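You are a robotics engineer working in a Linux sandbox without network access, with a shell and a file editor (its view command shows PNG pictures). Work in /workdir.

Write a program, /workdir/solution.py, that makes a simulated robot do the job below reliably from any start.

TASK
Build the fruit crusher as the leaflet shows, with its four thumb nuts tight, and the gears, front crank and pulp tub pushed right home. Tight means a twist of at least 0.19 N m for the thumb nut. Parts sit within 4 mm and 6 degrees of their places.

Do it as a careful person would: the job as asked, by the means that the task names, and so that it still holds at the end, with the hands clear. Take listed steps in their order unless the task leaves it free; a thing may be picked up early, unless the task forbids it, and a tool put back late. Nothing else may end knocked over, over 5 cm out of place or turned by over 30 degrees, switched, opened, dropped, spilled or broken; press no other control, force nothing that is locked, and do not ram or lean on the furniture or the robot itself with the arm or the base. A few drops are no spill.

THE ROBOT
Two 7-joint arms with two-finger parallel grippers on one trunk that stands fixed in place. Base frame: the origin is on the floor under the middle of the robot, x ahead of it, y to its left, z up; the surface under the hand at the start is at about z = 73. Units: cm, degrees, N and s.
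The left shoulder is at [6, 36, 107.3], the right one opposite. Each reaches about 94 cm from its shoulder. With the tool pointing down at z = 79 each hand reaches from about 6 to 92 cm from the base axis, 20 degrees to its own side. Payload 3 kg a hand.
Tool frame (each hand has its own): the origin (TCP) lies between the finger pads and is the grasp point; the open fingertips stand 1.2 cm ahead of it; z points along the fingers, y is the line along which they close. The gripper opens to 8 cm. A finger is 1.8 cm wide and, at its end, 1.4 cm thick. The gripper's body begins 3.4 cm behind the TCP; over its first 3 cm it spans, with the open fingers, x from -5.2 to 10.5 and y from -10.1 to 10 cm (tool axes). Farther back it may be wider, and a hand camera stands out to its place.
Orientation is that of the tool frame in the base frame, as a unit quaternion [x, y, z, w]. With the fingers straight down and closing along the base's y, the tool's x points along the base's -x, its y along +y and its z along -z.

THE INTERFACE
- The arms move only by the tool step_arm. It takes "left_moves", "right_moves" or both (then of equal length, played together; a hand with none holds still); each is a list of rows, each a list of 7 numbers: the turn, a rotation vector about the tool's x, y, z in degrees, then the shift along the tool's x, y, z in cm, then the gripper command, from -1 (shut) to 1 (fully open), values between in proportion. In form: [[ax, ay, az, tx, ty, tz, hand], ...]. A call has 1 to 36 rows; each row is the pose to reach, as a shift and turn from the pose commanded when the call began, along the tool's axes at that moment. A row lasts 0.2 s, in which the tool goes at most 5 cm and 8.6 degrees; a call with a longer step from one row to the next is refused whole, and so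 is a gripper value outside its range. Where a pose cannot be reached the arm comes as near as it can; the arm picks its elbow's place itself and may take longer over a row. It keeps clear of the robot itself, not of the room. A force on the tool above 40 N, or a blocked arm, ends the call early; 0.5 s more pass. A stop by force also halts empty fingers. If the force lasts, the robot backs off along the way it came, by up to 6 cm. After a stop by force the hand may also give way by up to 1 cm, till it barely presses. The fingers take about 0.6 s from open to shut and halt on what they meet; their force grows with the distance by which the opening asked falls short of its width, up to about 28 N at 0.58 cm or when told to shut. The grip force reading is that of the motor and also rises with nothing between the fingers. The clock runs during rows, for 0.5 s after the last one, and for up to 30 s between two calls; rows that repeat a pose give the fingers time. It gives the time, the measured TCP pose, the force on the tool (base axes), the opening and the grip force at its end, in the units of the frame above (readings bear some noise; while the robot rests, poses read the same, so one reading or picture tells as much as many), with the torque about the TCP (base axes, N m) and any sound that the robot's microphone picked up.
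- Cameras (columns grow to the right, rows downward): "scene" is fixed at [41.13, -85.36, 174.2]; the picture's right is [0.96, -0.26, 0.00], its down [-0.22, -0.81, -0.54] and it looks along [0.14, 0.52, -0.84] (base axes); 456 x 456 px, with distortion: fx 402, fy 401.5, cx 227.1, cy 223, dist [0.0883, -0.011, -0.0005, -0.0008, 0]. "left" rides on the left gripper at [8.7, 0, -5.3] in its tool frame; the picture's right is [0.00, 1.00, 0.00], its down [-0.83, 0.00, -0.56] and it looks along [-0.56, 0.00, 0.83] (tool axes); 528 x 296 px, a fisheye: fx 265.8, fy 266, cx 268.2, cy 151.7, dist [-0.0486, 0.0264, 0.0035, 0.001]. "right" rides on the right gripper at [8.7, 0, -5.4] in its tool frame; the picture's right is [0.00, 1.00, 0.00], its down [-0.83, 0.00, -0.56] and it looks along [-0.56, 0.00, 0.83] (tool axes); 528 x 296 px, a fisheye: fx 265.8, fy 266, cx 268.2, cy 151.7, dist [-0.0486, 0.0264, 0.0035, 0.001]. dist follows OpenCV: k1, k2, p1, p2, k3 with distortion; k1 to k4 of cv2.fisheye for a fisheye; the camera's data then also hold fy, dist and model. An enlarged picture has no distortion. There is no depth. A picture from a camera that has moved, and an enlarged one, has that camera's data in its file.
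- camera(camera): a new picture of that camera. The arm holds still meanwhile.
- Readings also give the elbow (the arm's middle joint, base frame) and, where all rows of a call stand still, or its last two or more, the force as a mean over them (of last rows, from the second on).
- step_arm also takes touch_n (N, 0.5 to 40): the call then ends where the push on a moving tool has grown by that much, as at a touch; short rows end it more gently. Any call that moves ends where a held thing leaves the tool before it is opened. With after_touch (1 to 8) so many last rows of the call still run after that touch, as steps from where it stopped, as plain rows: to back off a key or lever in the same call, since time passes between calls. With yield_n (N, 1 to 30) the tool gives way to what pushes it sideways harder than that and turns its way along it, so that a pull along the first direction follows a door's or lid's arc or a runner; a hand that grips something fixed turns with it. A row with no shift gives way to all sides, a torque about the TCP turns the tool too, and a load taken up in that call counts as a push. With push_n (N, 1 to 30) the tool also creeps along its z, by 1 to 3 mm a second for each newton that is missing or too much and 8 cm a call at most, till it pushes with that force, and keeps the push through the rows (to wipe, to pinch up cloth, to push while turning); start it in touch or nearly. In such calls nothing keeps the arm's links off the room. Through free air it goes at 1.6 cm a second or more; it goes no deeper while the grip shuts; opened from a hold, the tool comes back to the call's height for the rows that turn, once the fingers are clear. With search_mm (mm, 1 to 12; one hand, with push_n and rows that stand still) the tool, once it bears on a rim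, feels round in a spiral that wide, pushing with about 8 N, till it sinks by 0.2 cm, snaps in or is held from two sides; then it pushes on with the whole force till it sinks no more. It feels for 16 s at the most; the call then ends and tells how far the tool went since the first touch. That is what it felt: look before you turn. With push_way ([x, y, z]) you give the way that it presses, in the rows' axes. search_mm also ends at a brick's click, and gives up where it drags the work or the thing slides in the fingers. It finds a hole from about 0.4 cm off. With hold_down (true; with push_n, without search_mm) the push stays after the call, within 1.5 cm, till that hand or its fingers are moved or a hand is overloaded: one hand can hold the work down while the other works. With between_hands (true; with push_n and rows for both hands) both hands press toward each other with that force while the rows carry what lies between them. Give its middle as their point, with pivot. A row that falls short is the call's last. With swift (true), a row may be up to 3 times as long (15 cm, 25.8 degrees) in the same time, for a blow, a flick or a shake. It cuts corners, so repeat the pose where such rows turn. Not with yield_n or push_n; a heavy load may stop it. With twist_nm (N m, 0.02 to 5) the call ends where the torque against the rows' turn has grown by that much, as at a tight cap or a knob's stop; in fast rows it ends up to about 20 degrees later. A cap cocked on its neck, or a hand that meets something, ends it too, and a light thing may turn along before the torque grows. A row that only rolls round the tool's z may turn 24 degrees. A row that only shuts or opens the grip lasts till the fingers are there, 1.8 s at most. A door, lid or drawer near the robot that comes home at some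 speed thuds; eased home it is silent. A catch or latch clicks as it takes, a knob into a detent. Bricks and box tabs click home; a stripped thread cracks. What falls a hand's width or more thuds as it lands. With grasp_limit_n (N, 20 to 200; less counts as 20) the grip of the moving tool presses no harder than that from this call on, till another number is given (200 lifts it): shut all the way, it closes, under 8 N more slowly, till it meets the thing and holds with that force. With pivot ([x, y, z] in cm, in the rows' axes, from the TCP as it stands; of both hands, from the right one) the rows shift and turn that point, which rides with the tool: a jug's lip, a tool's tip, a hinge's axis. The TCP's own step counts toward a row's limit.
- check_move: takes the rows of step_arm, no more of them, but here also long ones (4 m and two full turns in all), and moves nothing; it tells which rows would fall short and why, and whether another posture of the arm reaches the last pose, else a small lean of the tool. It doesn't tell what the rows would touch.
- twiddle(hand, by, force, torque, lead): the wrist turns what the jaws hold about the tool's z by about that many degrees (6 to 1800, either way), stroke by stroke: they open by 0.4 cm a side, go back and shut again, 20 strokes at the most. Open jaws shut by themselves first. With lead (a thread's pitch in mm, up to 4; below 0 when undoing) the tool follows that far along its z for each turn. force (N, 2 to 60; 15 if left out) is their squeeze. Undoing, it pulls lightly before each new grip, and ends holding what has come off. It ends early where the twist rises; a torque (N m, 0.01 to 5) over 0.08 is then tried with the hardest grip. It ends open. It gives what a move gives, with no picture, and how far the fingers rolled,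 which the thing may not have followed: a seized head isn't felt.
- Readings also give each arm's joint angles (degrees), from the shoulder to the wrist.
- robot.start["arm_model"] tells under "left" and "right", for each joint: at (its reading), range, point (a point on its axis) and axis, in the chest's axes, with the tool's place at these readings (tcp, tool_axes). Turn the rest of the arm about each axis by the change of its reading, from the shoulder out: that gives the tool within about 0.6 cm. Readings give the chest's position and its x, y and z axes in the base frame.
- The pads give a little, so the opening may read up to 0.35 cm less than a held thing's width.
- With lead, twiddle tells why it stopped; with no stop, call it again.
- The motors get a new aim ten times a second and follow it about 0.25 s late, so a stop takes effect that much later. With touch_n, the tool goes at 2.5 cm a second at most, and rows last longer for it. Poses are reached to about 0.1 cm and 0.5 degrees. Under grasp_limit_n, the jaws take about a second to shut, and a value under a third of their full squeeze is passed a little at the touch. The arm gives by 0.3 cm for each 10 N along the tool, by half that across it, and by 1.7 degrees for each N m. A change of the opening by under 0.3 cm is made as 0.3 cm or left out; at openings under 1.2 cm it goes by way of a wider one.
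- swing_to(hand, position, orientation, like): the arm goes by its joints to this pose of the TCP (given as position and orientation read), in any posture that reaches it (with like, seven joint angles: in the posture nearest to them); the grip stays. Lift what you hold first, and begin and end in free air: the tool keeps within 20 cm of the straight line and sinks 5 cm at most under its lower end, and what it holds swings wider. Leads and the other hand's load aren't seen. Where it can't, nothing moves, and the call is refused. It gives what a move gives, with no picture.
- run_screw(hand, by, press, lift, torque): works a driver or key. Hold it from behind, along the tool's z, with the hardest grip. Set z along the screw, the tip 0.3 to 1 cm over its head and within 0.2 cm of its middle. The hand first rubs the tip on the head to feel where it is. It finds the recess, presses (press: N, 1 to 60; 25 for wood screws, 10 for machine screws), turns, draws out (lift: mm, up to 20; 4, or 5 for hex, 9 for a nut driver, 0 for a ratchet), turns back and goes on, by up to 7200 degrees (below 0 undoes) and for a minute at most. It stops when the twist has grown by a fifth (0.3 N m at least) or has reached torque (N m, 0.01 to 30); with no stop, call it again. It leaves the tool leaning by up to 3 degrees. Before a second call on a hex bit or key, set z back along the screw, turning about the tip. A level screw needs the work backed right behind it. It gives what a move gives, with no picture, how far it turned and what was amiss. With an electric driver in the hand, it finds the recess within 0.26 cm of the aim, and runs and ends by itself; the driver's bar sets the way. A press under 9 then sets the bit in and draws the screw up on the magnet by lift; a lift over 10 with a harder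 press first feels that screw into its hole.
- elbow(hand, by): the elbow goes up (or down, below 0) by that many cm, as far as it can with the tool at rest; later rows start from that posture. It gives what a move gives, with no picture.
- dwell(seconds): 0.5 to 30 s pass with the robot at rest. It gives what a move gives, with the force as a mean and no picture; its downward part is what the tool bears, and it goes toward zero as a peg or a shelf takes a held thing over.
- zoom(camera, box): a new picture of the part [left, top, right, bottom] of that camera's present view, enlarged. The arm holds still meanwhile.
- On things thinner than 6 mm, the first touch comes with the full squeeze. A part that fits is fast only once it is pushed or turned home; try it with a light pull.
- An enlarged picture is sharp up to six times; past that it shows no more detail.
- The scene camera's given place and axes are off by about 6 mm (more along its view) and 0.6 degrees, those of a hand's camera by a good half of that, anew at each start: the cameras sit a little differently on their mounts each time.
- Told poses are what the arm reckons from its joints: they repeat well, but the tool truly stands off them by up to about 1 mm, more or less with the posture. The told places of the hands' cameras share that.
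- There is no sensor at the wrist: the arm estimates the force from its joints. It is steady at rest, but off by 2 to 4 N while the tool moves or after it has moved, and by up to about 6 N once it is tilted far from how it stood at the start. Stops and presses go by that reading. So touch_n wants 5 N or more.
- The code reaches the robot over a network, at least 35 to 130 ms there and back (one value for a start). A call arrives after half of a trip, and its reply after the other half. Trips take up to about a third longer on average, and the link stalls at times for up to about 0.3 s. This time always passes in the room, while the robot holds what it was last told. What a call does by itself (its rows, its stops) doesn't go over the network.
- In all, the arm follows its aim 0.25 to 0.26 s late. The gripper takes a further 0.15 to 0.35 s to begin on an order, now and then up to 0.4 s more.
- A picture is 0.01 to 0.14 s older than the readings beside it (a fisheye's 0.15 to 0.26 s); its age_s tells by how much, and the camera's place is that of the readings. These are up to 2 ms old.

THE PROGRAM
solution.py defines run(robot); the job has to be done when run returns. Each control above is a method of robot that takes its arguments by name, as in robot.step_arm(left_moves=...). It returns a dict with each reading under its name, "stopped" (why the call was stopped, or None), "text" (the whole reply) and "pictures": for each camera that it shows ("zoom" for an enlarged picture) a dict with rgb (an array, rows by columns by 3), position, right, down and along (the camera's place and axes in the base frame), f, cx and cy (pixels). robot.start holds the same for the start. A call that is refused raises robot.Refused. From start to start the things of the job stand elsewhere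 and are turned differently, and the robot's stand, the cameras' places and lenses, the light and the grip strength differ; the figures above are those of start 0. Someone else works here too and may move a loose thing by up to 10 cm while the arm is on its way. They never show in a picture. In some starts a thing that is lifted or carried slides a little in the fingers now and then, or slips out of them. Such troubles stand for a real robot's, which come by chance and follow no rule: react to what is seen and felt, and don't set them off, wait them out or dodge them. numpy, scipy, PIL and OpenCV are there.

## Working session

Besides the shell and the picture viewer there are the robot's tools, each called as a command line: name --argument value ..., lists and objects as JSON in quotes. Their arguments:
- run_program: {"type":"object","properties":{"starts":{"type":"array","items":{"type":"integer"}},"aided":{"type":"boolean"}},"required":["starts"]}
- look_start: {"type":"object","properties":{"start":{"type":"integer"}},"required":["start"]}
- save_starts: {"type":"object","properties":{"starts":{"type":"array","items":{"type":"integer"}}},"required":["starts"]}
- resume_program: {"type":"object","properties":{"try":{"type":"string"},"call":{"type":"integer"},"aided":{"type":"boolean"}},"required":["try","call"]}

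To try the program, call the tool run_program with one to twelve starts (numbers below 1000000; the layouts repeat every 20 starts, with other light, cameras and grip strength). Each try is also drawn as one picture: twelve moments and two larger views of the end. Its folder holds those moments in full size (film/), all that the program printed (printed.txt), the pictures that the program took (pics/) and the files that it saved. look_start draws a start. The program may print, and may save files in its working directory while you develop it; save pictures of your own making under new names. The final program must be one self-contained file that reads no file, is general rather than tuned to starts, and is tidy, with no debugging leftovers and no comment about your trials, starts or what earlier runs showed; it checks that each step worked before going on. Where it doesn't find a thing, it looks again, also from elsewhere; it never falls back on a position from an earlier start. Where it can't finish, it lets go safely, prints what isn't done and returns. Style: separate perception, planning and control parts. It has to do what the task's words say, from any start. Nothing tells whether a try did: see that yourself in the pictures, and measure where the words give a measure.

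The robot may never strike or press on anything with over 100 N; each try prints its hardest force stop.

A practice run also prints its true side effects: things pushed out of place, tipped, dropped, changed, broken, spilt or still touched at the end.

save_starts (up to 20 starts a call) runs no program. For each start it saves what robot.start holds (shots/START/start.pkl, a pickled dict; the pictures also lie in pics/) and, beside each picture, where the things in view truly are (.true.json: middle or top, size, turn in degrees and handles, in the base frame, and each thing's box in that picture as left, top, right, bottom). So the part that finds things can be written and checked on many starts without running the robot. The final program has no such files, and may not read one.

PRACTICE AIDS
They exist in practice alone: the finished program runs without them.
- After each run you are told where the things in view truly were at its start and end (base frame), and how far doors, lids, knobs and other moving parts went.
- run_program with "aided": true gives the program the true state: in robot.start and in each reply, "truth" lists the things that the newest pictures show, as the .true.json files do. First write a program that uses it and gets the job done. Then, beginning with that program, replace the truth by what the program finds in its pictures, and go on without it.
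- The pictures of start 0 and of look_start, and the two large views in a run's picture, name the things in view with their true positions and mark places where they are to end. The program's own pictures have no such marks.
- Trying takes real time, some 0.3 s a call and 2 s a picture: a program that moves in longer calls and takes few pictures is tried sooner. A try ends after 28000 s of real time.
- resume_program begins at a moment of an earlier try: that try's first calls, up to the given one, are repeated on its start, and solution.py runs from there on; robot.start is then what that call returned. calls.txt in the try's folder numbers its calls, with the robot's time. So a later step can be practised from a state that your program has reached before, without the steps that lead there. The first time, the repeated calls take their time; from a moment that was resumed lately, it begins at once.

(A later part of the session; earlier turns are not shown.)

run_program --starts '[122,129,131,132,137,138]' --aided true

```text
start 122: the program ran to its end; ended at 683 s after 470 calls; force stops 0; side effects: none; picture: runs/027_start122/film.png
truly, at the start (base frame, cm): bearing block middle [36.8, 22.4, 74.3], turned 168.0 degrees; bearing block middle [33.6, 31.0, 74.3], turned 153.0 degrees; bearing block middle [32.6, 14.0, 74.3], turned 113.0 degrees; bearing block middle [46.3, 2.4, 74.3], turned 129.0 degrees; fluted roller middle [44.3, -34.1, 76.6], turned -10.0 degrees; gear middle [42.1, -51.2, 77.1], turned -10.0 degrees; keeper bar middle [24.5, -9.2, 73.5], turned -175.0 degrees; fluted roller middle [52.6, -35.6, 76.6], turned 170.0 degrees; gear middle [41.2, -56.5, 77.1], turned -10.0 degrees; keeper bar middle [29.7,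 -10.2, 73.5], turned -7.0 degrees; crank middle [31.6, -39.3, 74.1], turned 15.0 degrees; hopper middle [49.3, 38.4, 76.9], turned -178.0 degrees; pulp tub middle [54.6, 11.4, 75.5], turned -91.0 degrees; thumb nut middle [25.2, 29.0, 74.6], turned 177.0 degrees; thumb nut middle [26.1, 22.3, 74.6], turned 86.0 degrees; thumb nut middle [35.9, 5.8, 74.6], turned -10.0 degrees
truly, at the end (base frame, cm): bearing block middle [41.1, 18.9, 74.2], turned 63.0 degrees; bearing block middle [47.6, -4.4, 84.2], turned 90.0 degrees; bearing block middle [32.6, 14.0, 74.3], turned 113.0 degrees; bearing block middle [46.3, 2.4, 74.3], turned 129.0 degrees; fluted roller middle [44.3, -34.1, 76.6], turned -10.0 degrees; gear middle [42.1, -51.2, 77.1], turned -10.0 degrees; keeper bar middle [24.5, -9.2, 73.5], turned -175.0 degrees; fluted roller middle [52.6, -35.6, 76.6], turned 170.0 degrees; gear middle [41.2, -56.5, 77.1], turned -10.0 degrees; keeper bar middle [29.7, -10.2, 73.5], turned -7.0 degrees; crank middle [31.6, -39.3, 74.1], turned 15.0 degrees; hopper middle [49.3, 38.4, 76.9], turned -178.0 degrees; pulp tub middle [54.6, 11.4, 75.5], turned -91.0 degrees; thumb nut middle [25.2, 29.0, 74.6], turned 177.0 degrees; thumb nut middle [26.1, 22.3, 74.6], turned 86.0 degrees; thumb nut middle [35.9, 5.8, 74.6], turned -10.0 degrees
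front left bearing block: the part slipped out of the fingers
front left bearing block: no block can be found
front left bearing block: no block can be found
front left bearing block: no block can be found
front left bearing block: no block can be found
front left bearing block: no block can be found
GAVE UP at 2 front left bearing block

start 129: the program ran to its end; ended at 2202 s after 890 calls; force stops 0; side effects: none; picture: runs/027_start129/film.png
truly, at the start (base frame, cm): bearing block middle [51.4, 19.3, 74.3], turned -52.0 degrees; bearing block middle [47.3, 45.9, 74.3], turned 57.0 degrees; bearing block middle [32.6, 40.1, 74.3], turned -47.0 degrees; bearing block middle [33.6, -12.9, 74.3], turned -15.0 degrees; fluted roller middle [54.9, -35.1, 76.6], turned -14.0 degrees; gear middle [36.9, -41.8, 77.1], turned -10.0 degrees; keeper bar middle [31.3, 1.7, 73.5], turned -6.0 degrees; fluted roller middle [63.0, -37.2, 76.6], turned 166.0 degrees; gear middle [35.9, -47.1, 77.1], turned -10.0 degrees; keeper bar middle [50.5, -18.9, 73.5], turned 72.0 degrees; crank middle [38.7, -30.8, 74.1], turned 4.0 degrees; hopper middle [62.5, 37.8, 76.9], turned 41.0 degrees; pulp tub middle [67.5, 16.9, 75.5], turned -90.0 degrees; thumb nut middle [38.3, 39.1, 74.6], turned -91.0 degrees; thumb nut middle [41.2, 15.7, 74.6], turned 169.0 degrees; thumb nut middle [47.3, 12.1, 74.6], turned -99.0 degrees
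truly, at the end (base frame, cm): bearing block middle [57.6, -10.6, 84.2], turned -90.0 degrees; bearing block middle [57.6, 0.6, 84.2], turned 90.0 degrees; bearing block middle [52.4, 0.6, 84.2], turned 90.0 degrees; bearing block middle [52.4, -10.7, 84.2], turned -90.0 degrees; fluted roller middle [57.7, -6.6, 84.5], turned 0.0 degrees; gear middle [57.7, -12.6, 84.5], turned 0.0 degrees; keeper bar middle [55.0, 0.6, 86.0], turned -90.0 degrees; fluted roller middle [52.4, -6.8, 84.5], turned 0.0 degrees; gear middle [52.4, -12.9, 84.5], turned 0.0 degrees; keeper bar middle [55.0, -10.6, 86.0], turned -90.0 degrees; crank middle [41.0, -27.1, 74.1], turned 2.0 degrees; hopper middle [62.5, 37.8, 76.9], turned 41.0 degrees; pulp tub middle [67.5, 16.9, 75.5], turned -90.0 degrees; thumb nut middle [63.5, 0.6, 88.1], turned -98.0 degrees; thumb nut middle [46.5, 0.6, 88.1], turned 153.0 degrees; thumb nut middle [46.5, -10.6, 88.1], turned -74.0 degrees
crank: the crank won't go in
crank: the crank can't be lined up
crank: the crank won't go in
crank: the crank can't be lined up
crank: the crank won't go in
crank: the crank can't be lined up
GAVE UP at 15 crank

start 131: the program ran to its end; ended at 2323 s after 1021 calls; force stops 0; side effects: none; picture: runs/027_start131/film.png
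truly, at the start (base frame, cm): bearing block middle [46.9, 18.8, 74.3], turned -132.0 degrees; bearing block middle [53.6, 41.0, 74.3], turned 71.0 degrees; bearing block middle [44.1, 40.3, 74.3], turned -112.0 degrees; bearing block middle [51.3, 31.2, 74.3], turned -122.0 degrees; fluted roller middle [59.9, -33.9, 76.6], turned -2.0 degrees; gear middle [44.2, -43.5, 77.1], turned -32.0 degrees; keeper bar middle [36.3, -10.5, 73.5], turned -2.0 degrees; fluted roller middle [68.2, -34.2, 76.6], turned 178.0 degrees; gear middle [41.4, -48.1, 77.1], turned -32.0 degrees; keeper bar middle [53.7, -20.2, 73.5], turned -88.0 degrees; crank middle [41.7, -31.3, 74.1], turned -1.0 degrees; hopper middle [62.9, 30.4, 76.9], turned 90.0 degrees; pulp tub middle [66.9, 13.7, 75.5], turned -88.0 degrees; thumb nut middle [39.7, 34.4, 74.6], turned -83.0 degrees; thumb nut middle [53.0, 15.1, 74.6], turned -126.0 degrees; thumb nut middle [38.8, 20.5, 74.6], turned 17.0 degrees
truly, at the end (base frame, cm): bearing block middle [57.4, 0.6, 84.2], turned -90.0 degrees; bearing block middle [62.6, -10.6, 84.2], turned 90.0 degrees; bearing block middle [62.6, 0.6, 84.2], turned -90.0 degrees; bearing block middle [57.4, -10.7, 84.2], turned -90.0 degrees; fluted roller middle [62.6, -6.6, 84.5], turned 0.0 degrees; gear middle [62.6, -12.6, 84.5], turned 0.0 degrees; keeper bar middle [60.0, 0.5, 86.0], turned -90.0 degrees; fluted roller middle [57.4, -6.9, 84.5], turned 0.0 degrees; gear middle [57.4, -12.9, 84.5], turned 0.0 degrees; keeper bar middle [60.0, -10.7, 86.0], turned -90.0 degrees; crank middle [41.8, -25.4, 74.1], turned 0.0 degrees; hopper middle [62.9, 30.4, 76.9], turned 90.0 degrees; pulp tub middle [66.9, 13.7, 75.5], turned -88.0 degrees; thumb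 nut middle [68.5, 0.6, 88.1], turned -102.0 degrees; thumb nut middle [68.5, -10.6, 88.1], turned -139.0 degrees; thumb nut middle [51.5, 0.6, 88.1], turned -2.0 degrees
crank: the crank won't go in
crank: the crank won't go in
crank: the crank won't go in
crank: the crank can't be lined up
crank: the crank won't go in
crank: the crank won't go in
GAVE UP at 15 crank

start 132: the program ran to its end; ended at 1611 s after 542 calls; force stops 0; side effects: none; picture: runs/027_start132/film.png
truly, at the start (base frame, cm): bearing block middle [33.9, 26.7, 74.3], turned 3.0 degrees; bearing block middle [40.6, 38.3, 74.3], turned 12.0 degrees; bearing block middle [63.7, 2.9, 74.3], turned 171.0 degrees; bearing block middle [62.2, -9.2, 74.3], turned 88.0 degrees; fluted roller middle [42.8, -37.8, 76.6], turned 5.0 degrees; gear middle [30.0, -42.5, 77.1], turned 19.0 degrees; keeper bar middle [47.1, -21.1, 73.5], turned -93.0 degrees; fluted roller middle [51.2, -37.0, 76.6], turned -175.0 degrees; gear middle [31.7, -47.6, 77.1], turned 19.0 degrees; keeper bar middle [26.6, -3.5, 73.5], turned 7.0 degrees; crank middle [30.0, -24.8, 74.1], turned -15.0 degrees; hopper middle [54.7, 36.3, 76.9], turned -122.0 degrees; pulp tub middle [41.7, 14.4, 75.5], turned -66.0 degrees; thumb nut middle [34.7, 38.5, 74.6], turned -106.0 degrees; thumb nut middle [27.1, 27.8, 74.6], turned -147.0 degrees; thumb nut middle [26.5, 19.5, 74.6], turned -69.0 degrees
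truly, at the end (base frame, cm): bearing block middle [47.6, 0.6, 84.2], turned 90.0 degrees; bearing block middle [42.4, -10.6, 84.2], turned 90.0 degrees; bearing block middle [42.4, 0.6, 84.2], turned 90.0 degrees; bearing block middle [47.6, -10.6, 84.2], turned 90.0 degrees; fluted roller middle [42.4, -6.6, 84.5], turned 0.0 degrees; gear middle [47.6, -12.6, 84.5], turned 0.0 degrees; keeper bar middle [45.1, -10.7, 86.0], turned -90.0 degrees; fluted roller middle [47.7, -6.6, 84.5], turned 0.0 degrees; gear middle [31.8, -48.0, 77.1], turned 20.0 degrees; keeper bar middle [45.0, 0.6, 86.0], turned 90.0 degrees; crank middle [30.0, -24.8, 74.1], turned -15.0 degrees; hopper middle [54.7, 36.3, 76.9], turned -122.0 degrees; pulp tub middle [41.7, 14.4, 75.5], turned -66.0 degrees; thumb nut middle [53.5, -10.6, 88.1], turned -124.0 degrees; thumb nut middle [53.5, 0.6, 88.1], turned 149.0 degrees; thumb nut middle [36.5, 0.6, 88.1], turned -84.0 degrees
rear right bearing block: the jaws missed the block
rear right bearing block: the block is not where it was
rear right thumb nut: the part slipped out of the fingers
rear gear: the part slipped out of the fingers
front gear: no gear can be brought to its place
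front gear: no gear can be brought to its place
front gear: no gear can be brought to its place
front gear: no gear can be brought to its place
front gear: no gear can be brought to its place
front gear: no gear can be brought to its place
GAVE UP at 14 front gear

start 137: the program ran to its end; ended at 2678 s after 1156 calls; force stops 0; side effects: none; picture: runs/027_start137/film.png
truly, at the start (base frame, cm): bearing block middle [65.4, 14.9, 74.3], turned 103.0 degrees; bearing block middle [76.0, 13.7, 74.3], turned -37.0 degrees; bearing block middle [61.7, -14.3, 74.3], turned -71.0 degrees; bearing block middle [69.5, 26.8, 74.3], turned -63.0 degrees; fluted roller middle [76.4, -47.6, 76.6], turned 13.0 degrees; gear middle [62.4, -52.0, 77.1], turned -7.0 degrees; keeper bar middle [79.8, -29.5, 73.5], turned -90.0 degrees; fluted roller middle [84.6, -45.8, 76.6], turned -168.0 degrees; gear middle [61.7, -57.3, 77.1], turned -7.0 degrees; keeper bar middle [55.5, -12.0, 73.5], turned 10.0 degrees; crank middle [62.4, -38.3, 74.1], turned -37.0 degrees; hopper middle [90.2, 21.7, 76.9], turned -61.0 degrees; pulp tub middle [71.0, 3.2, 75.5], turned -103.0 degrees; thumb nut middle [59.7, 22.6, 74.6], turned -92.0 degrees; thumb nut middle [55.2, 17.2, 74.6], turned -89.0 degrees; thumb nut middle [68.3, 21.1, 74.6], turned -120.0 degrees
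truly, at the end (base frame, cm): bearing block middle [77.6, -9.4, 84.2], turned 90.0 degrees; bearing block middle [77.6, -20.6, 84.2], turned -90.0 degrees; bearing block middle [72.4, -20.7, 84.2], turned -89.0 degrees; bearing block middle [72.4, -9.4, 84.2], turned -89.0 degrees; fluted roller middle [77.6, -16.6, 84.5], turned 0.0 degrees; gear middle [77.6, -22.6, 84.5], turned 0.0 degrees; keeper bar middle [75.0, -20.6, 86.0], turned 90.0 degrees; fluted roller middle [72.4, -16.9, 84.5], turned 1.0 degrees; gear middle [72.5, -22.9, 84.5], turned 1.0 degrees; keeper bar middle [75.1, -9.3, 86.0], turned -90.0 degrees; crank middle [55.0, -15.2, 74.1], turned -61.0 degrees; hopper middle [90.2, 21.7, 76.9], turned -61.0 degrees; pulp tub middle [71.0, 3.2, 75.5], turned -103.0 degrees; thumb nut middle [83.5, -9.4, 88.1], turned -99.0 degrees; thumb nut middle [83.5, -20.6, 88.1], turned -171.0 degrees; thumb nut middle [66.5, -9.4, 88.1], turned -33.0 degrees
right keeper bar: the bar won't go in
rear right thumb nut: the nut is not tight on its bar
crank: the crank won't go in
crank: the crank won't go in
crank: the crank won't go in
crank: the crank won't go in
crank: the crank won't go in
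crank: the crank won't go in
GAVE UP at 15 crank

start 138: the program ran to its end; ended at 569 s after 293 calls; force stops 0; side effects: none; picture: runs/027_start138/film.png
truly, at the start (base frame, cm): bearing block middle [28.3, 25.8, 74.3], turned 114.0 degrees; bearing block middle [23.3, 20.0, 74.3], turned -57.0 degrees; bearing block middle [41.3, 20.3, 74.3], turned -174.0 degrees; bearing block middle [60.1, -13.1, 74.3], turned -67.0 degrees; fluted roller middle [45.0, -51.4, 76.6], turned -18.0 degrees; gear middle [25.7, -59.3, 77.1], turned 1.0 degrees; keeper bar middle [24.2, -22.6, 73.5], turned 5.0 degrees; fluted roller middle [52.9, -54.0, 76.6], turned 162.0 degrees; gear middle [25.8, -64.7, 77.1], turned 1.0 degrees; keeper bar middle [29.8, -26.3, 73.5], turned -1.0 degrees; crank middle [31.4, -46.4, 74.1], turned -13.0 degrees; hopper middle [54.5, 18.8, 76.9], turned -13.0 degrees; pulp tub middle [48.9, -3.1, 75.5], turned -72.0 degrees; thumb nut middle [34.4, 12.9, 74.6], turned -64.0 degrees; thumb nut middle [25.8, 9.5, 74.6], turned -88.0 degrees; thumb nut middle [32.7, -9.3, 74.6], turned -85.0 degrees
truly, at the end (base frame, cm): bearing block middle [47.6, -19.4, 84.2], turned 90.0 degrees; bearing block middle [42.4, -19.4, 84.2], turned -90.0 degrees; bearing block middle [42.4, -30.7, 84.2], turned -90.0 degrees; bearing block middle [47.6, -30.7, 84.2], turned -90.0 degrees; fluted roller middle [47.7, -26.6, 84.5], turned 0.0 degrees; gear middle [25.7, -59.3, 77.1], turned 1.0 degrees; keeper bar middle [45.0, -19.5, 86.0], turned 90.0 degrees; fluted roller middle [42.4, -26.6, 84.5], turned 0.0 degrees; gear middle [25.8, -64.7, 77.1], turned 1.0 degrees; keeper bar middle [29.8, -26.3, 73.5],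 turned -1.0 degrees; crank middle [31.4, -46.4, 74.1], turned -13.0 degrees; hopper middle [54.5, 18.8, 76.9], turned -13.0 degrees; pulp tub middle [48.9, -3.1, 75.5], turned -72.0 degrees; thumb nut middle [34.4, 12.9, 74.6], turned -64.0 degrees; thumb nut middle [25.8, 9.5, 74.6], turned -88.0 degrees; thumb nut middle [32.7, -9.3, 74.6], turned -85.0 degrees
rear left bearing block: row 1 steps farther than a row can; nothing moved
right keeper bar: the left arm fell short 
right keeper bar: the left arm fell short 
right keeper bar: the left arm fell short 
right keeper bar: the left arm fell short 
right keeper bar: the left arm fell short 
right keeper bar: the left arm fell short 
GAVE UP at 8 right keeper bar
```

```bash
cd /workdir && ls && wc -l src/*.py && ls -d */027* 2>/dev/null; ls runs 2>/dev/null | tail -20
```

```text
__pycache__
dev
pics
runs
shots
solution.py
src
start0
view
   192 src/10_geometry.py
   188 src/20_models.py
   154 src/30_view.py
   239 src/32_fit.py
   111 src/34_scene.py
   166 src/40_kin.py
   299 src/42_plan.py
   112 src/50_control.py
   325 src/55_handle.py
   312 src/60_job.py
  2098 total
runs/027_start122
runs/027_start129
runs/027_start131
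runs/027_start132
runs/027_start137
runs/027_start138
024_start107
024_start108
024_start109
025_start110
025_start111
025_start112
025_start113
025_start114
025_start115
025_start116
025_start117
025_start118
025_start119
026_start112
027_start122
027_start129
027_start131
027_start132
027_start137
027_start138
```

```bash
cd /workdir && cat src/60_job.py
```

```text
# ======================================================================================
# The job
# ======================================================================================

ATTEMPTS = 6
NUT_TORQUE, NUT_PITCH_MM, PRESS_FORCE = 0.36, 1.5, 30
MESH = -15  # The gears mesh where the rolls of the two shafts add up to this.
AT_SHAFT_END = [tilted(90, -25), tilted(90, -35), tilted(270, 25), tilted(270, 35)]


def on_shaft(end, y=0.0, roll=0.0):
    return shift(end * SHAFT_X, y, SHAFT_Z) @ turn(Y, roll)


class Builder(Handler):
    """The leaflet's steps. Places are given in the frame's axes.

    Each step checks its own result, and can be begun again after a setback.
    """

    def fetch(self, kind, way_in):
        """Takes up a part so that it can go its way in; one that lies badly is shifted first."""
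        for _ in range(4):
            self.seek()
            goal = [self.scene.frame @ place for place in way_in]
            action = self.planner.next_action(kind, goal)
            if action is None:
                raise Setback(f"no {kind} can be brought to its place")
            note('action', type(action).__name__, action.arm.side, kind, action.thing.middle, action.cost, 'direct' if getattr(action, 'goal', None) is goal else 'DETOUR')  #D
            if isinstance(action, Stroke):
                self.push_aside(action)
                continue
            self.pick(action)
            if action.goal is goal:
                return
            self.set_down(action.goal)
        raise Setback(f"the {kind} can't be taken up the right way")

    def push_aside(self, stroke):
        self.shove(stroke)
        start, end = (self.scene.frame @ pose for pose in stroke.path[1:])
        push = (end - start)[:3, 3]
        stroke.thing.pose = shift(*push - 0.4 * unit(push)) @ stroke.thing.pose

    def leave_on_frame(self, place, spare=0.8):
        """Lets the load go, expecting it to settle at a place."""
        self.load.fitted = True
        thing = self.let_go(spare)
        thing.pose = self.scene.frame @ place
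        return thing

    def confirm(self, thing, seat, slack, axis=Z):
        """Checks by eye that a part sits in its seat. One that doesn't counts as loose again."""
        place = self.inspect(thing, slack)
        slant = np.degrees(np.linalg.norm(place[:3, :3] @ axis - axis))
        if gap(place, seat)[0] > 0.28 or slant > 3:
            thing.fitted = False
            raise Setback(f"the {thing.kind} doesn't sit right")

    def press_home(self, thing, home, face, way, attitudes, opening, slack):
        """Pushes a part with the fingertips on its `face` until it stops, and checks where that is."""
        rest = home - (inverse(self.scene.frame) @ thing.pose)[:3, 3]
        paths = pushes(home + face, way, max(rest @ way, 0) + 0.7, attitudes)
        stopped = self.shove(self.planner.stroke(thing, paths, opening), PRESS_FORCE)
        thing.pose = shift(*self.scene.frame[:3, :3] @ rest) @ thing.pose
        if (home - self.inspect(thing, slack)[:3, 3]) @ way > 0.2 or not stopped:
            raise Setback(f"the {thing.kind} is not right home")

    # ---- Blocks, rollers and bars ----

    def fit_block(self, end, side):
        seat = shift(end * SHAFT_X, side * WALL_Y, NOTCH_FLOOR + 1.3)
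        block = self.scene.fitted_at("block", seat)
        if block is None:
            self.fetch("block", [shift(z=4.5) @ seat, seat])
            self.ease_in(shift(z=2.6) @ seat, -Z, 0.8, 2.7, seat[:3, 3] + 2 * Z, 5)
            block = self.leave_on_frame(seat)
        self.confirm(block, seat, [0.1, 0.1, 0.1, 1, 1, 1])

    def fit_roller(self, end):
        """The roller only just fits between the blocks. So its far end is rested on the far
        block, and its near end is swung down, dipped in and drawn to the near block."""
        def resting(tilt):
            return (shift(end * SHAFT_X, BODY_Y + 0.55, WALL_TOP + 0.05) @ turn(X, -tilt)
                    @ shift(0, -BODY_Y, 2.28))

        seat = on_shaft(end, 0, MESH / 2)
        roller = self.scene.fitted_at("roller", seat)
        if roller is None:
            hang = next((tilt for tilt in range(HANG, 30, -8)
                         if self.planner.reaches("roller", shift(z=6) @ resting(tilt + 5), seat)), 30)
            self.fetch("roller", [shift(z=4) @ resting(hang), resting(hang / 2), resting(-5), seat])
            self.line_up(shift(z=2.5) @ resting(hang), seat[:3, 3] + [0, -1, 2], 13)
            self.slide(shift(z=1) @ resting(hang - 10), resting(hang - 15), speed=1.5)
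            self.slide(*[resting(tilt) for tilt in np.linspace(hang - 15, -5, 7)[1:]], speed=2, touch=15)
            drawn = shift(y=-0.8) @ resting(-5)
            y = drawn[1, 3] + self.slide(drawn, speed=0.5, touch=12)[1]
            if self.slide(shift(0, y + 0.45, -0.05) @ seat, touch=15)[2] > 1.2:
                raise Setback("the roller won't go in")
            roller = self.leave_on_frame(seat)
        self.confirm(roller, seat, [0.1, 0.15, 0.2, 1.5, 4, 0.5], Y)

    def fit_bar(self, side):
        """The rollers leave the fingers no room, so the bar slides the last bit by itself."""
        seat = shift(0, side * WALL_Y, WALL_TOP + 0.5)
        bar = self.scene.fitted_at("bar", seat)
        if bar is None:
            self.fetch("bar", [shift(z=4.5) @ seat, shift(z=1.4) @ seat])
            entry = shift(z=STUD_TOP - WALL_TOP) @ seat
            depth = 1.9 - 0.3 * abs(self.grip.pose[0, 3])
            self.ease_in(entry, -Z, 0.8, depth, apply(entry @ self.grip.pose, [4.5, 0, 1]), 9)
            bar = self.leave_on_frame(seat)
        self.confirm(bar, seat, [0.1, 0.1, 0.2, 0.5, 1.5, 0.5])

    # ---- Nuts ----

    def start_nut(self, entry):
        """Sets a nut on its stud. The jaws stay shut on it."""
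        self.fetch("nut", [shift(z=2.4) @ entry, entry])
        self.line_up(shift(z=0.9) @ entry, entry[:3, 3] - Z, 5)
        slip = to_twist(self.grasp @ self.grip.pose)
        if abs(slip[0]) > 0.25 or abs(slip[2]) > 0.5 or abs(slip[4]) > 4:
            raise Setback("the nut sits askew in the fingers")
        self.slide(shift(z=0.3) @ entry)
        self.slide(shift(z=-1.4) @ entry, speed=0.4, touch=6)
        nut, self.load = self.load, None
        nut.fitted, nut.pose = True, self.arm.tool @ self.grasp
        return nut

    def fit_nut(self, end, side):
        seat = shift(end * STUD_X, side * WALL_Y, WALL_TOP + 2.6)
        nut = self.scene.fitted_at("nut", seat)
        if nut is None:
            nut = self.start_nut(shift(*seat[:2, 3], STUD_TOP + 1.6))
        else:
            place = shift(*seat[:2, 3], (inverse(self.scene.frame) @ nut.pose)[2, 3])
            grips = sorted(FITTING_GRIPS["nut"], key=lambda grip: grip.cost)
            paths = [[shift(z=5) @ place @ grip.pose, place @ grip.pose] for grip in grips]
            self.begin(self.planner.stroke(nut, paths, 3.8))
        tight = self.arm.screw(NUT_TORQUE, NUT_PITCH_MM)
        nut.pose = self.scene.frame @ seat
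        self.withdraw()
        if gap(self.inspect(nut, [0.05, 0.05, 0.4, 0.5, 0.5, 0.1]), seat)[0] > 0.3 or not tight:
            raise Setback("the nut is not tight on its bar")

    # ---- Gears and crank ----

    def shaft_roll(self, end):
        """Measures how far the square of a shaft is turned about y."""
        self.use(self.right)
        view = self.look(apply(self.scene.frame, [end * SHAFT_X, -9.5, SHAFT_Z]), 19, 4, 60, -5)
        if view:
            place = self.scene.frame @ on_shaft(end, 0, MESH / 2)
            others = self.scene.bodies(self.scene.fitted_at("roller", on_shaft(end)))
            pose, rating = search([view], SHAFT, place, [0.1, 0.1, 0.1, 0.1, 20, 0.1], others, place)
            note('shaft', to_twist(inverse(place) @ pose) + [0, 0, 0, 0, MESH / 2, 0], rating)  #D
            show(view, [(SHAFT, pose)], others, f'shaft {rating:.2f}')  #D
            if rating > SURE:
                return wrap(to_twist(inverse(place) @ pose)[4], 90) + MESH / 2
        raise Setback("the shaft's square can't be made out")

    def turn_shaft(self, end, wanted, tolerance):
        """Brings a shaft near a roll by pinching its square. Returns the roll that it has."""
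        for _ in range(3):
            roll = self.shaft_roll(end)
            if abs(roll - wanted) < tolerance:
                return roll
            paths = [[shift(z=5) @ tool, tool] for yaw, lean in ((90, -18), (270, 18))
                     for tool in [on_shaft(end, -9.9, wanted) @ hold((0, 0, 0), yaw, lean)]]
            self.begin(self.planner.stroke(self.scene.fitted_at("roller", on_shaft(end)), paths, 2))
            self.arm.set_jaws(0)
            self.arm.set_jaws(2)
            self.withdraw()
            tolerance += 2
        raise Setback("the shaft won't stay as it is turned")

    def read_bore(self, gear):
        """Finds how a gear's square hole is turned, which its twelve teeth don't tell."""
        self.use(self.right)
        axis = heading(gear.pose[:3, 1])
        bearing = self.arm.kinematics.bearing(gear.middle)
        for yaw in sorted((axis, axis + 180), key=lambda yaw: abs(wrap(yaw - bearing))):
            if view := self.look(gear.middle, 22, 4.5, yaw, -5):
                self.locate(gear, view)
                others = self.scene.bodies(gear)
                poses = [gear.pose @ turn(Y, roll) for roll in (0, 30, 60)]
                ratings = [fit([view], BORE, pose, [0.04] * 3 + [0.1, 1, 0.1], others, pose)[1]
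                           for pose in poses]
                note('bore', np.array(ratings))  #D
                show(view, [(BORE, poses[np.argmax(ratings)])], others, 'bore')  #D
                if max(ratings) > np.median(ratings) + 0.15:
                    gear.pose, gear.bore_known = poses[np.argmax(ratings)], True
                    return
        raise Setback("the gear's hole can't be made out")

    def fit_gear(self, end):
        home, slack = on_shaft(end, SHOULDER_Y - 0.695), [0.05, 0.3, 0.05, 0.5, 4, 0.5]
        gear = self.scene.fitted_at("gear", home)
        if gear is None:
            self.seek()
            for loose in self.scene.loose("gear"):
                if not loose.bore_known:
                    self.read_bore(loose)
            mate = self.scene.fitted_at("gear", on_shaft(-end, SHOULDER_Y))
            roll = self.turn_shaft(end, MESH - self.shaft_roll(-end) if mate else MESH / 2, 5)
            entry = on_shaft(end, SHAFT_END_Y - 0.695, roll)
            self.fetch("gear", [shift(y=-0.9) @ entry, shift(y=1.75) @ entry])
            self.ease_in(entry, Y, 0.9, 1.75, [end * SHAFT_X, -9, SHAFT_Z], 6)
            gear = self.leave_on_frame(shift(y=1.75) @ entry, 0.5)
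            self.inspect(gear, slack)
        self.press_home(gear, home[:3, 3], -0.695 * Y, Y, AT_SHAFT_END, 1.8, slack)

    def fit_crank(self):
        home, slack = on_shaft(-1, SHOULDER_Y - 1.39), [0.05, 0.3, 0.05, 0.5, 30, 0.5]
        crank = self.scene.fitted_at("crank", home)
        if crank is None:
            entry = on_shaft(-1, SHAFT_END_Y, self.turn_shaft(-1, MESH / 2, 9))
            self.fetch("crank", [shift(y=-1.1) @ entry, shift(y=1.7) @ entry])
            self.ease_in(entry, Y, 1.1, 1.3, [-SHAFT_X + 2, -11, SHAFT_Z], 8)
            self.slide(shift(y=2) @ entry, touch=12)
            crank = self.leave_on_frame(on_shaft(-1, SHAFT_END_Y + 1.5, 80))
            self.inspect(crank, slack)
        self.press_home(crank, home[:3, 3], -2.9 * Y, Y, AT_SHAFT_END, 0, slack)

    def hang_crank(self):
        """Leads the crank's handle between the jaws until it hangs straight down."""
        crank = self.scene.fitted_at("crank", on_shaft(-1))
        for _ in range(4):
            if crank is None:
                break
            roll = to_twist(inverse(self.scene.frame) @ crank.pose)[4]
            if abs(roll - 90) < 3:
                return
            handles = [apply(on_shaft(-1, SHOULDER_Y - 1.39, angle), [7, -6.2, 0])
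                       for angle in np.linspace(roll, 90, 4)]
            paths = [[hold(point, yaw, lean) for point in (handles[0] + 4 * Z, *handles)]
                     for yaw, lean in ((90, -20), (270, 35), (270, 45))]
            self.arm.creep(self.begin(self.planner.stroke(crank, paths, 3.4))[1:], 1.5)
            self.arm.set_jaws(2.2)
            self.arm.set_jaws(3.4)
            crank.pose = crank.pose @ turn(Y, 90 - roll)
            self.withdraw()
            self.inspect(crank, [0.05, 0.1, 0.05, 0.5, 6, 0.5])
        raise Setback("the crank doesn't hang straight down")

    # ---- Hopper and tub ----

    def fit_hopper(self):
        seat = shift(z=SEAT_TOP)
        hopper = self.scene.fitted_at("hopper", seat)
        if hopper is None:
            self.fetch("hopper", [shift(z=3.5) @ seat, seat])
            self.ease_in(shift(z=RIM_TOP), -Z, 1.3, 0.85, [0, 0, SEAT_TOP + 3], 14)
            hopper = self.leave_on_frame(seat)
        self.confirm(hopper, seat, [0.15, 0.15, 0.2, 1.5, 1.5, 1])

    def fit_tub(self):
        home = shift(0.2, 0, BOARD_TOP)
        tub = self.scene.fitted_at("tub", home)
        if tub is None:
            entry, rest = shift(-16.2, 0, BOARD_TOP + 0.45), shift(-8.4, 0, BOARD_TOP)
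            self.fetch("tub", [shift(-1.1, 0, 8) @ entry, shift(-1.1) @ entry, rest])
            self.ease_in(entry, X, 1.1, 7.8, [-13, 0, 5], 12)
            self.slide(rest)
            tub = self.leave_on_frame(rest)
        attitudes = [turn(X, roll) @ tilted(0, -30) for roll in (0, 10, -10, 18, -18)]
        self.press_home(tub, home[:3, 3], np.array([-9.8, 0, 3.6]), X, attitudes, 0,
                        [0.3, 0.2, 0.05, 0.2, 0.2, 1.5])

    # ---- The whole ----

    def steps(self):
        ends, sides = {1: "rear", -1: "front"}, {1: "left", -1: "right"}
        corners = {(end, side): f"{ends[end]} {sides[side]}" for side in SIGNS for end in SIGNS}
        return ([("finding the parts", self.survey)]
                + [(f"{name} bearing block", self.fit_block, *at) for at, name in corners.items()]
                + [(f"{name} roller", self.fit_roller, end) for end, name in ends.items()]
                + [(f"{name} keeper bar", self.fit_bar, side) for side, name in sides.items()]
                + [(f"{name} thumb nut", self.fit_nut, *at) for at, name in corners.items()]
                + [(f"{name} gear", self.fit_gear, end) for end, name in ends.items()]
                + [("crank", self.fit_crank), ("crank straight down", self.hang_crank),
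                   ("hopper", self.fit_hopper), ("pulp tub", self.fit_tub)])

    def attempt(self, name, step, *where):
        """Does a step, anew after each setback. Tells whether it is done."""
        for retry in range(ATTEMPTS):
            try:
                if retry:
                    self.recover()
                step(*where)
                return True
            except (Setback, self.robot.Refused) as trouble:
                print(f"{name}: {trouble}")
                note('SETBACK', name, trouble)  #D
        return False

    def stand_clear(self):
        if self.load:
            self.recover()
        self.park()


def run(robot):
    builder = Builder(robot)
    left_over = list(itertools.dropwhile(lambda step: builder.attempt(*step), builder.steps()))
    builder.attempt("standing clear", builder.stand_clear)
    if left_over:
        print("Not done:", ", ".join(step[0] for step in left_over))
    else:
        print("The fruit crusher is built.")
```

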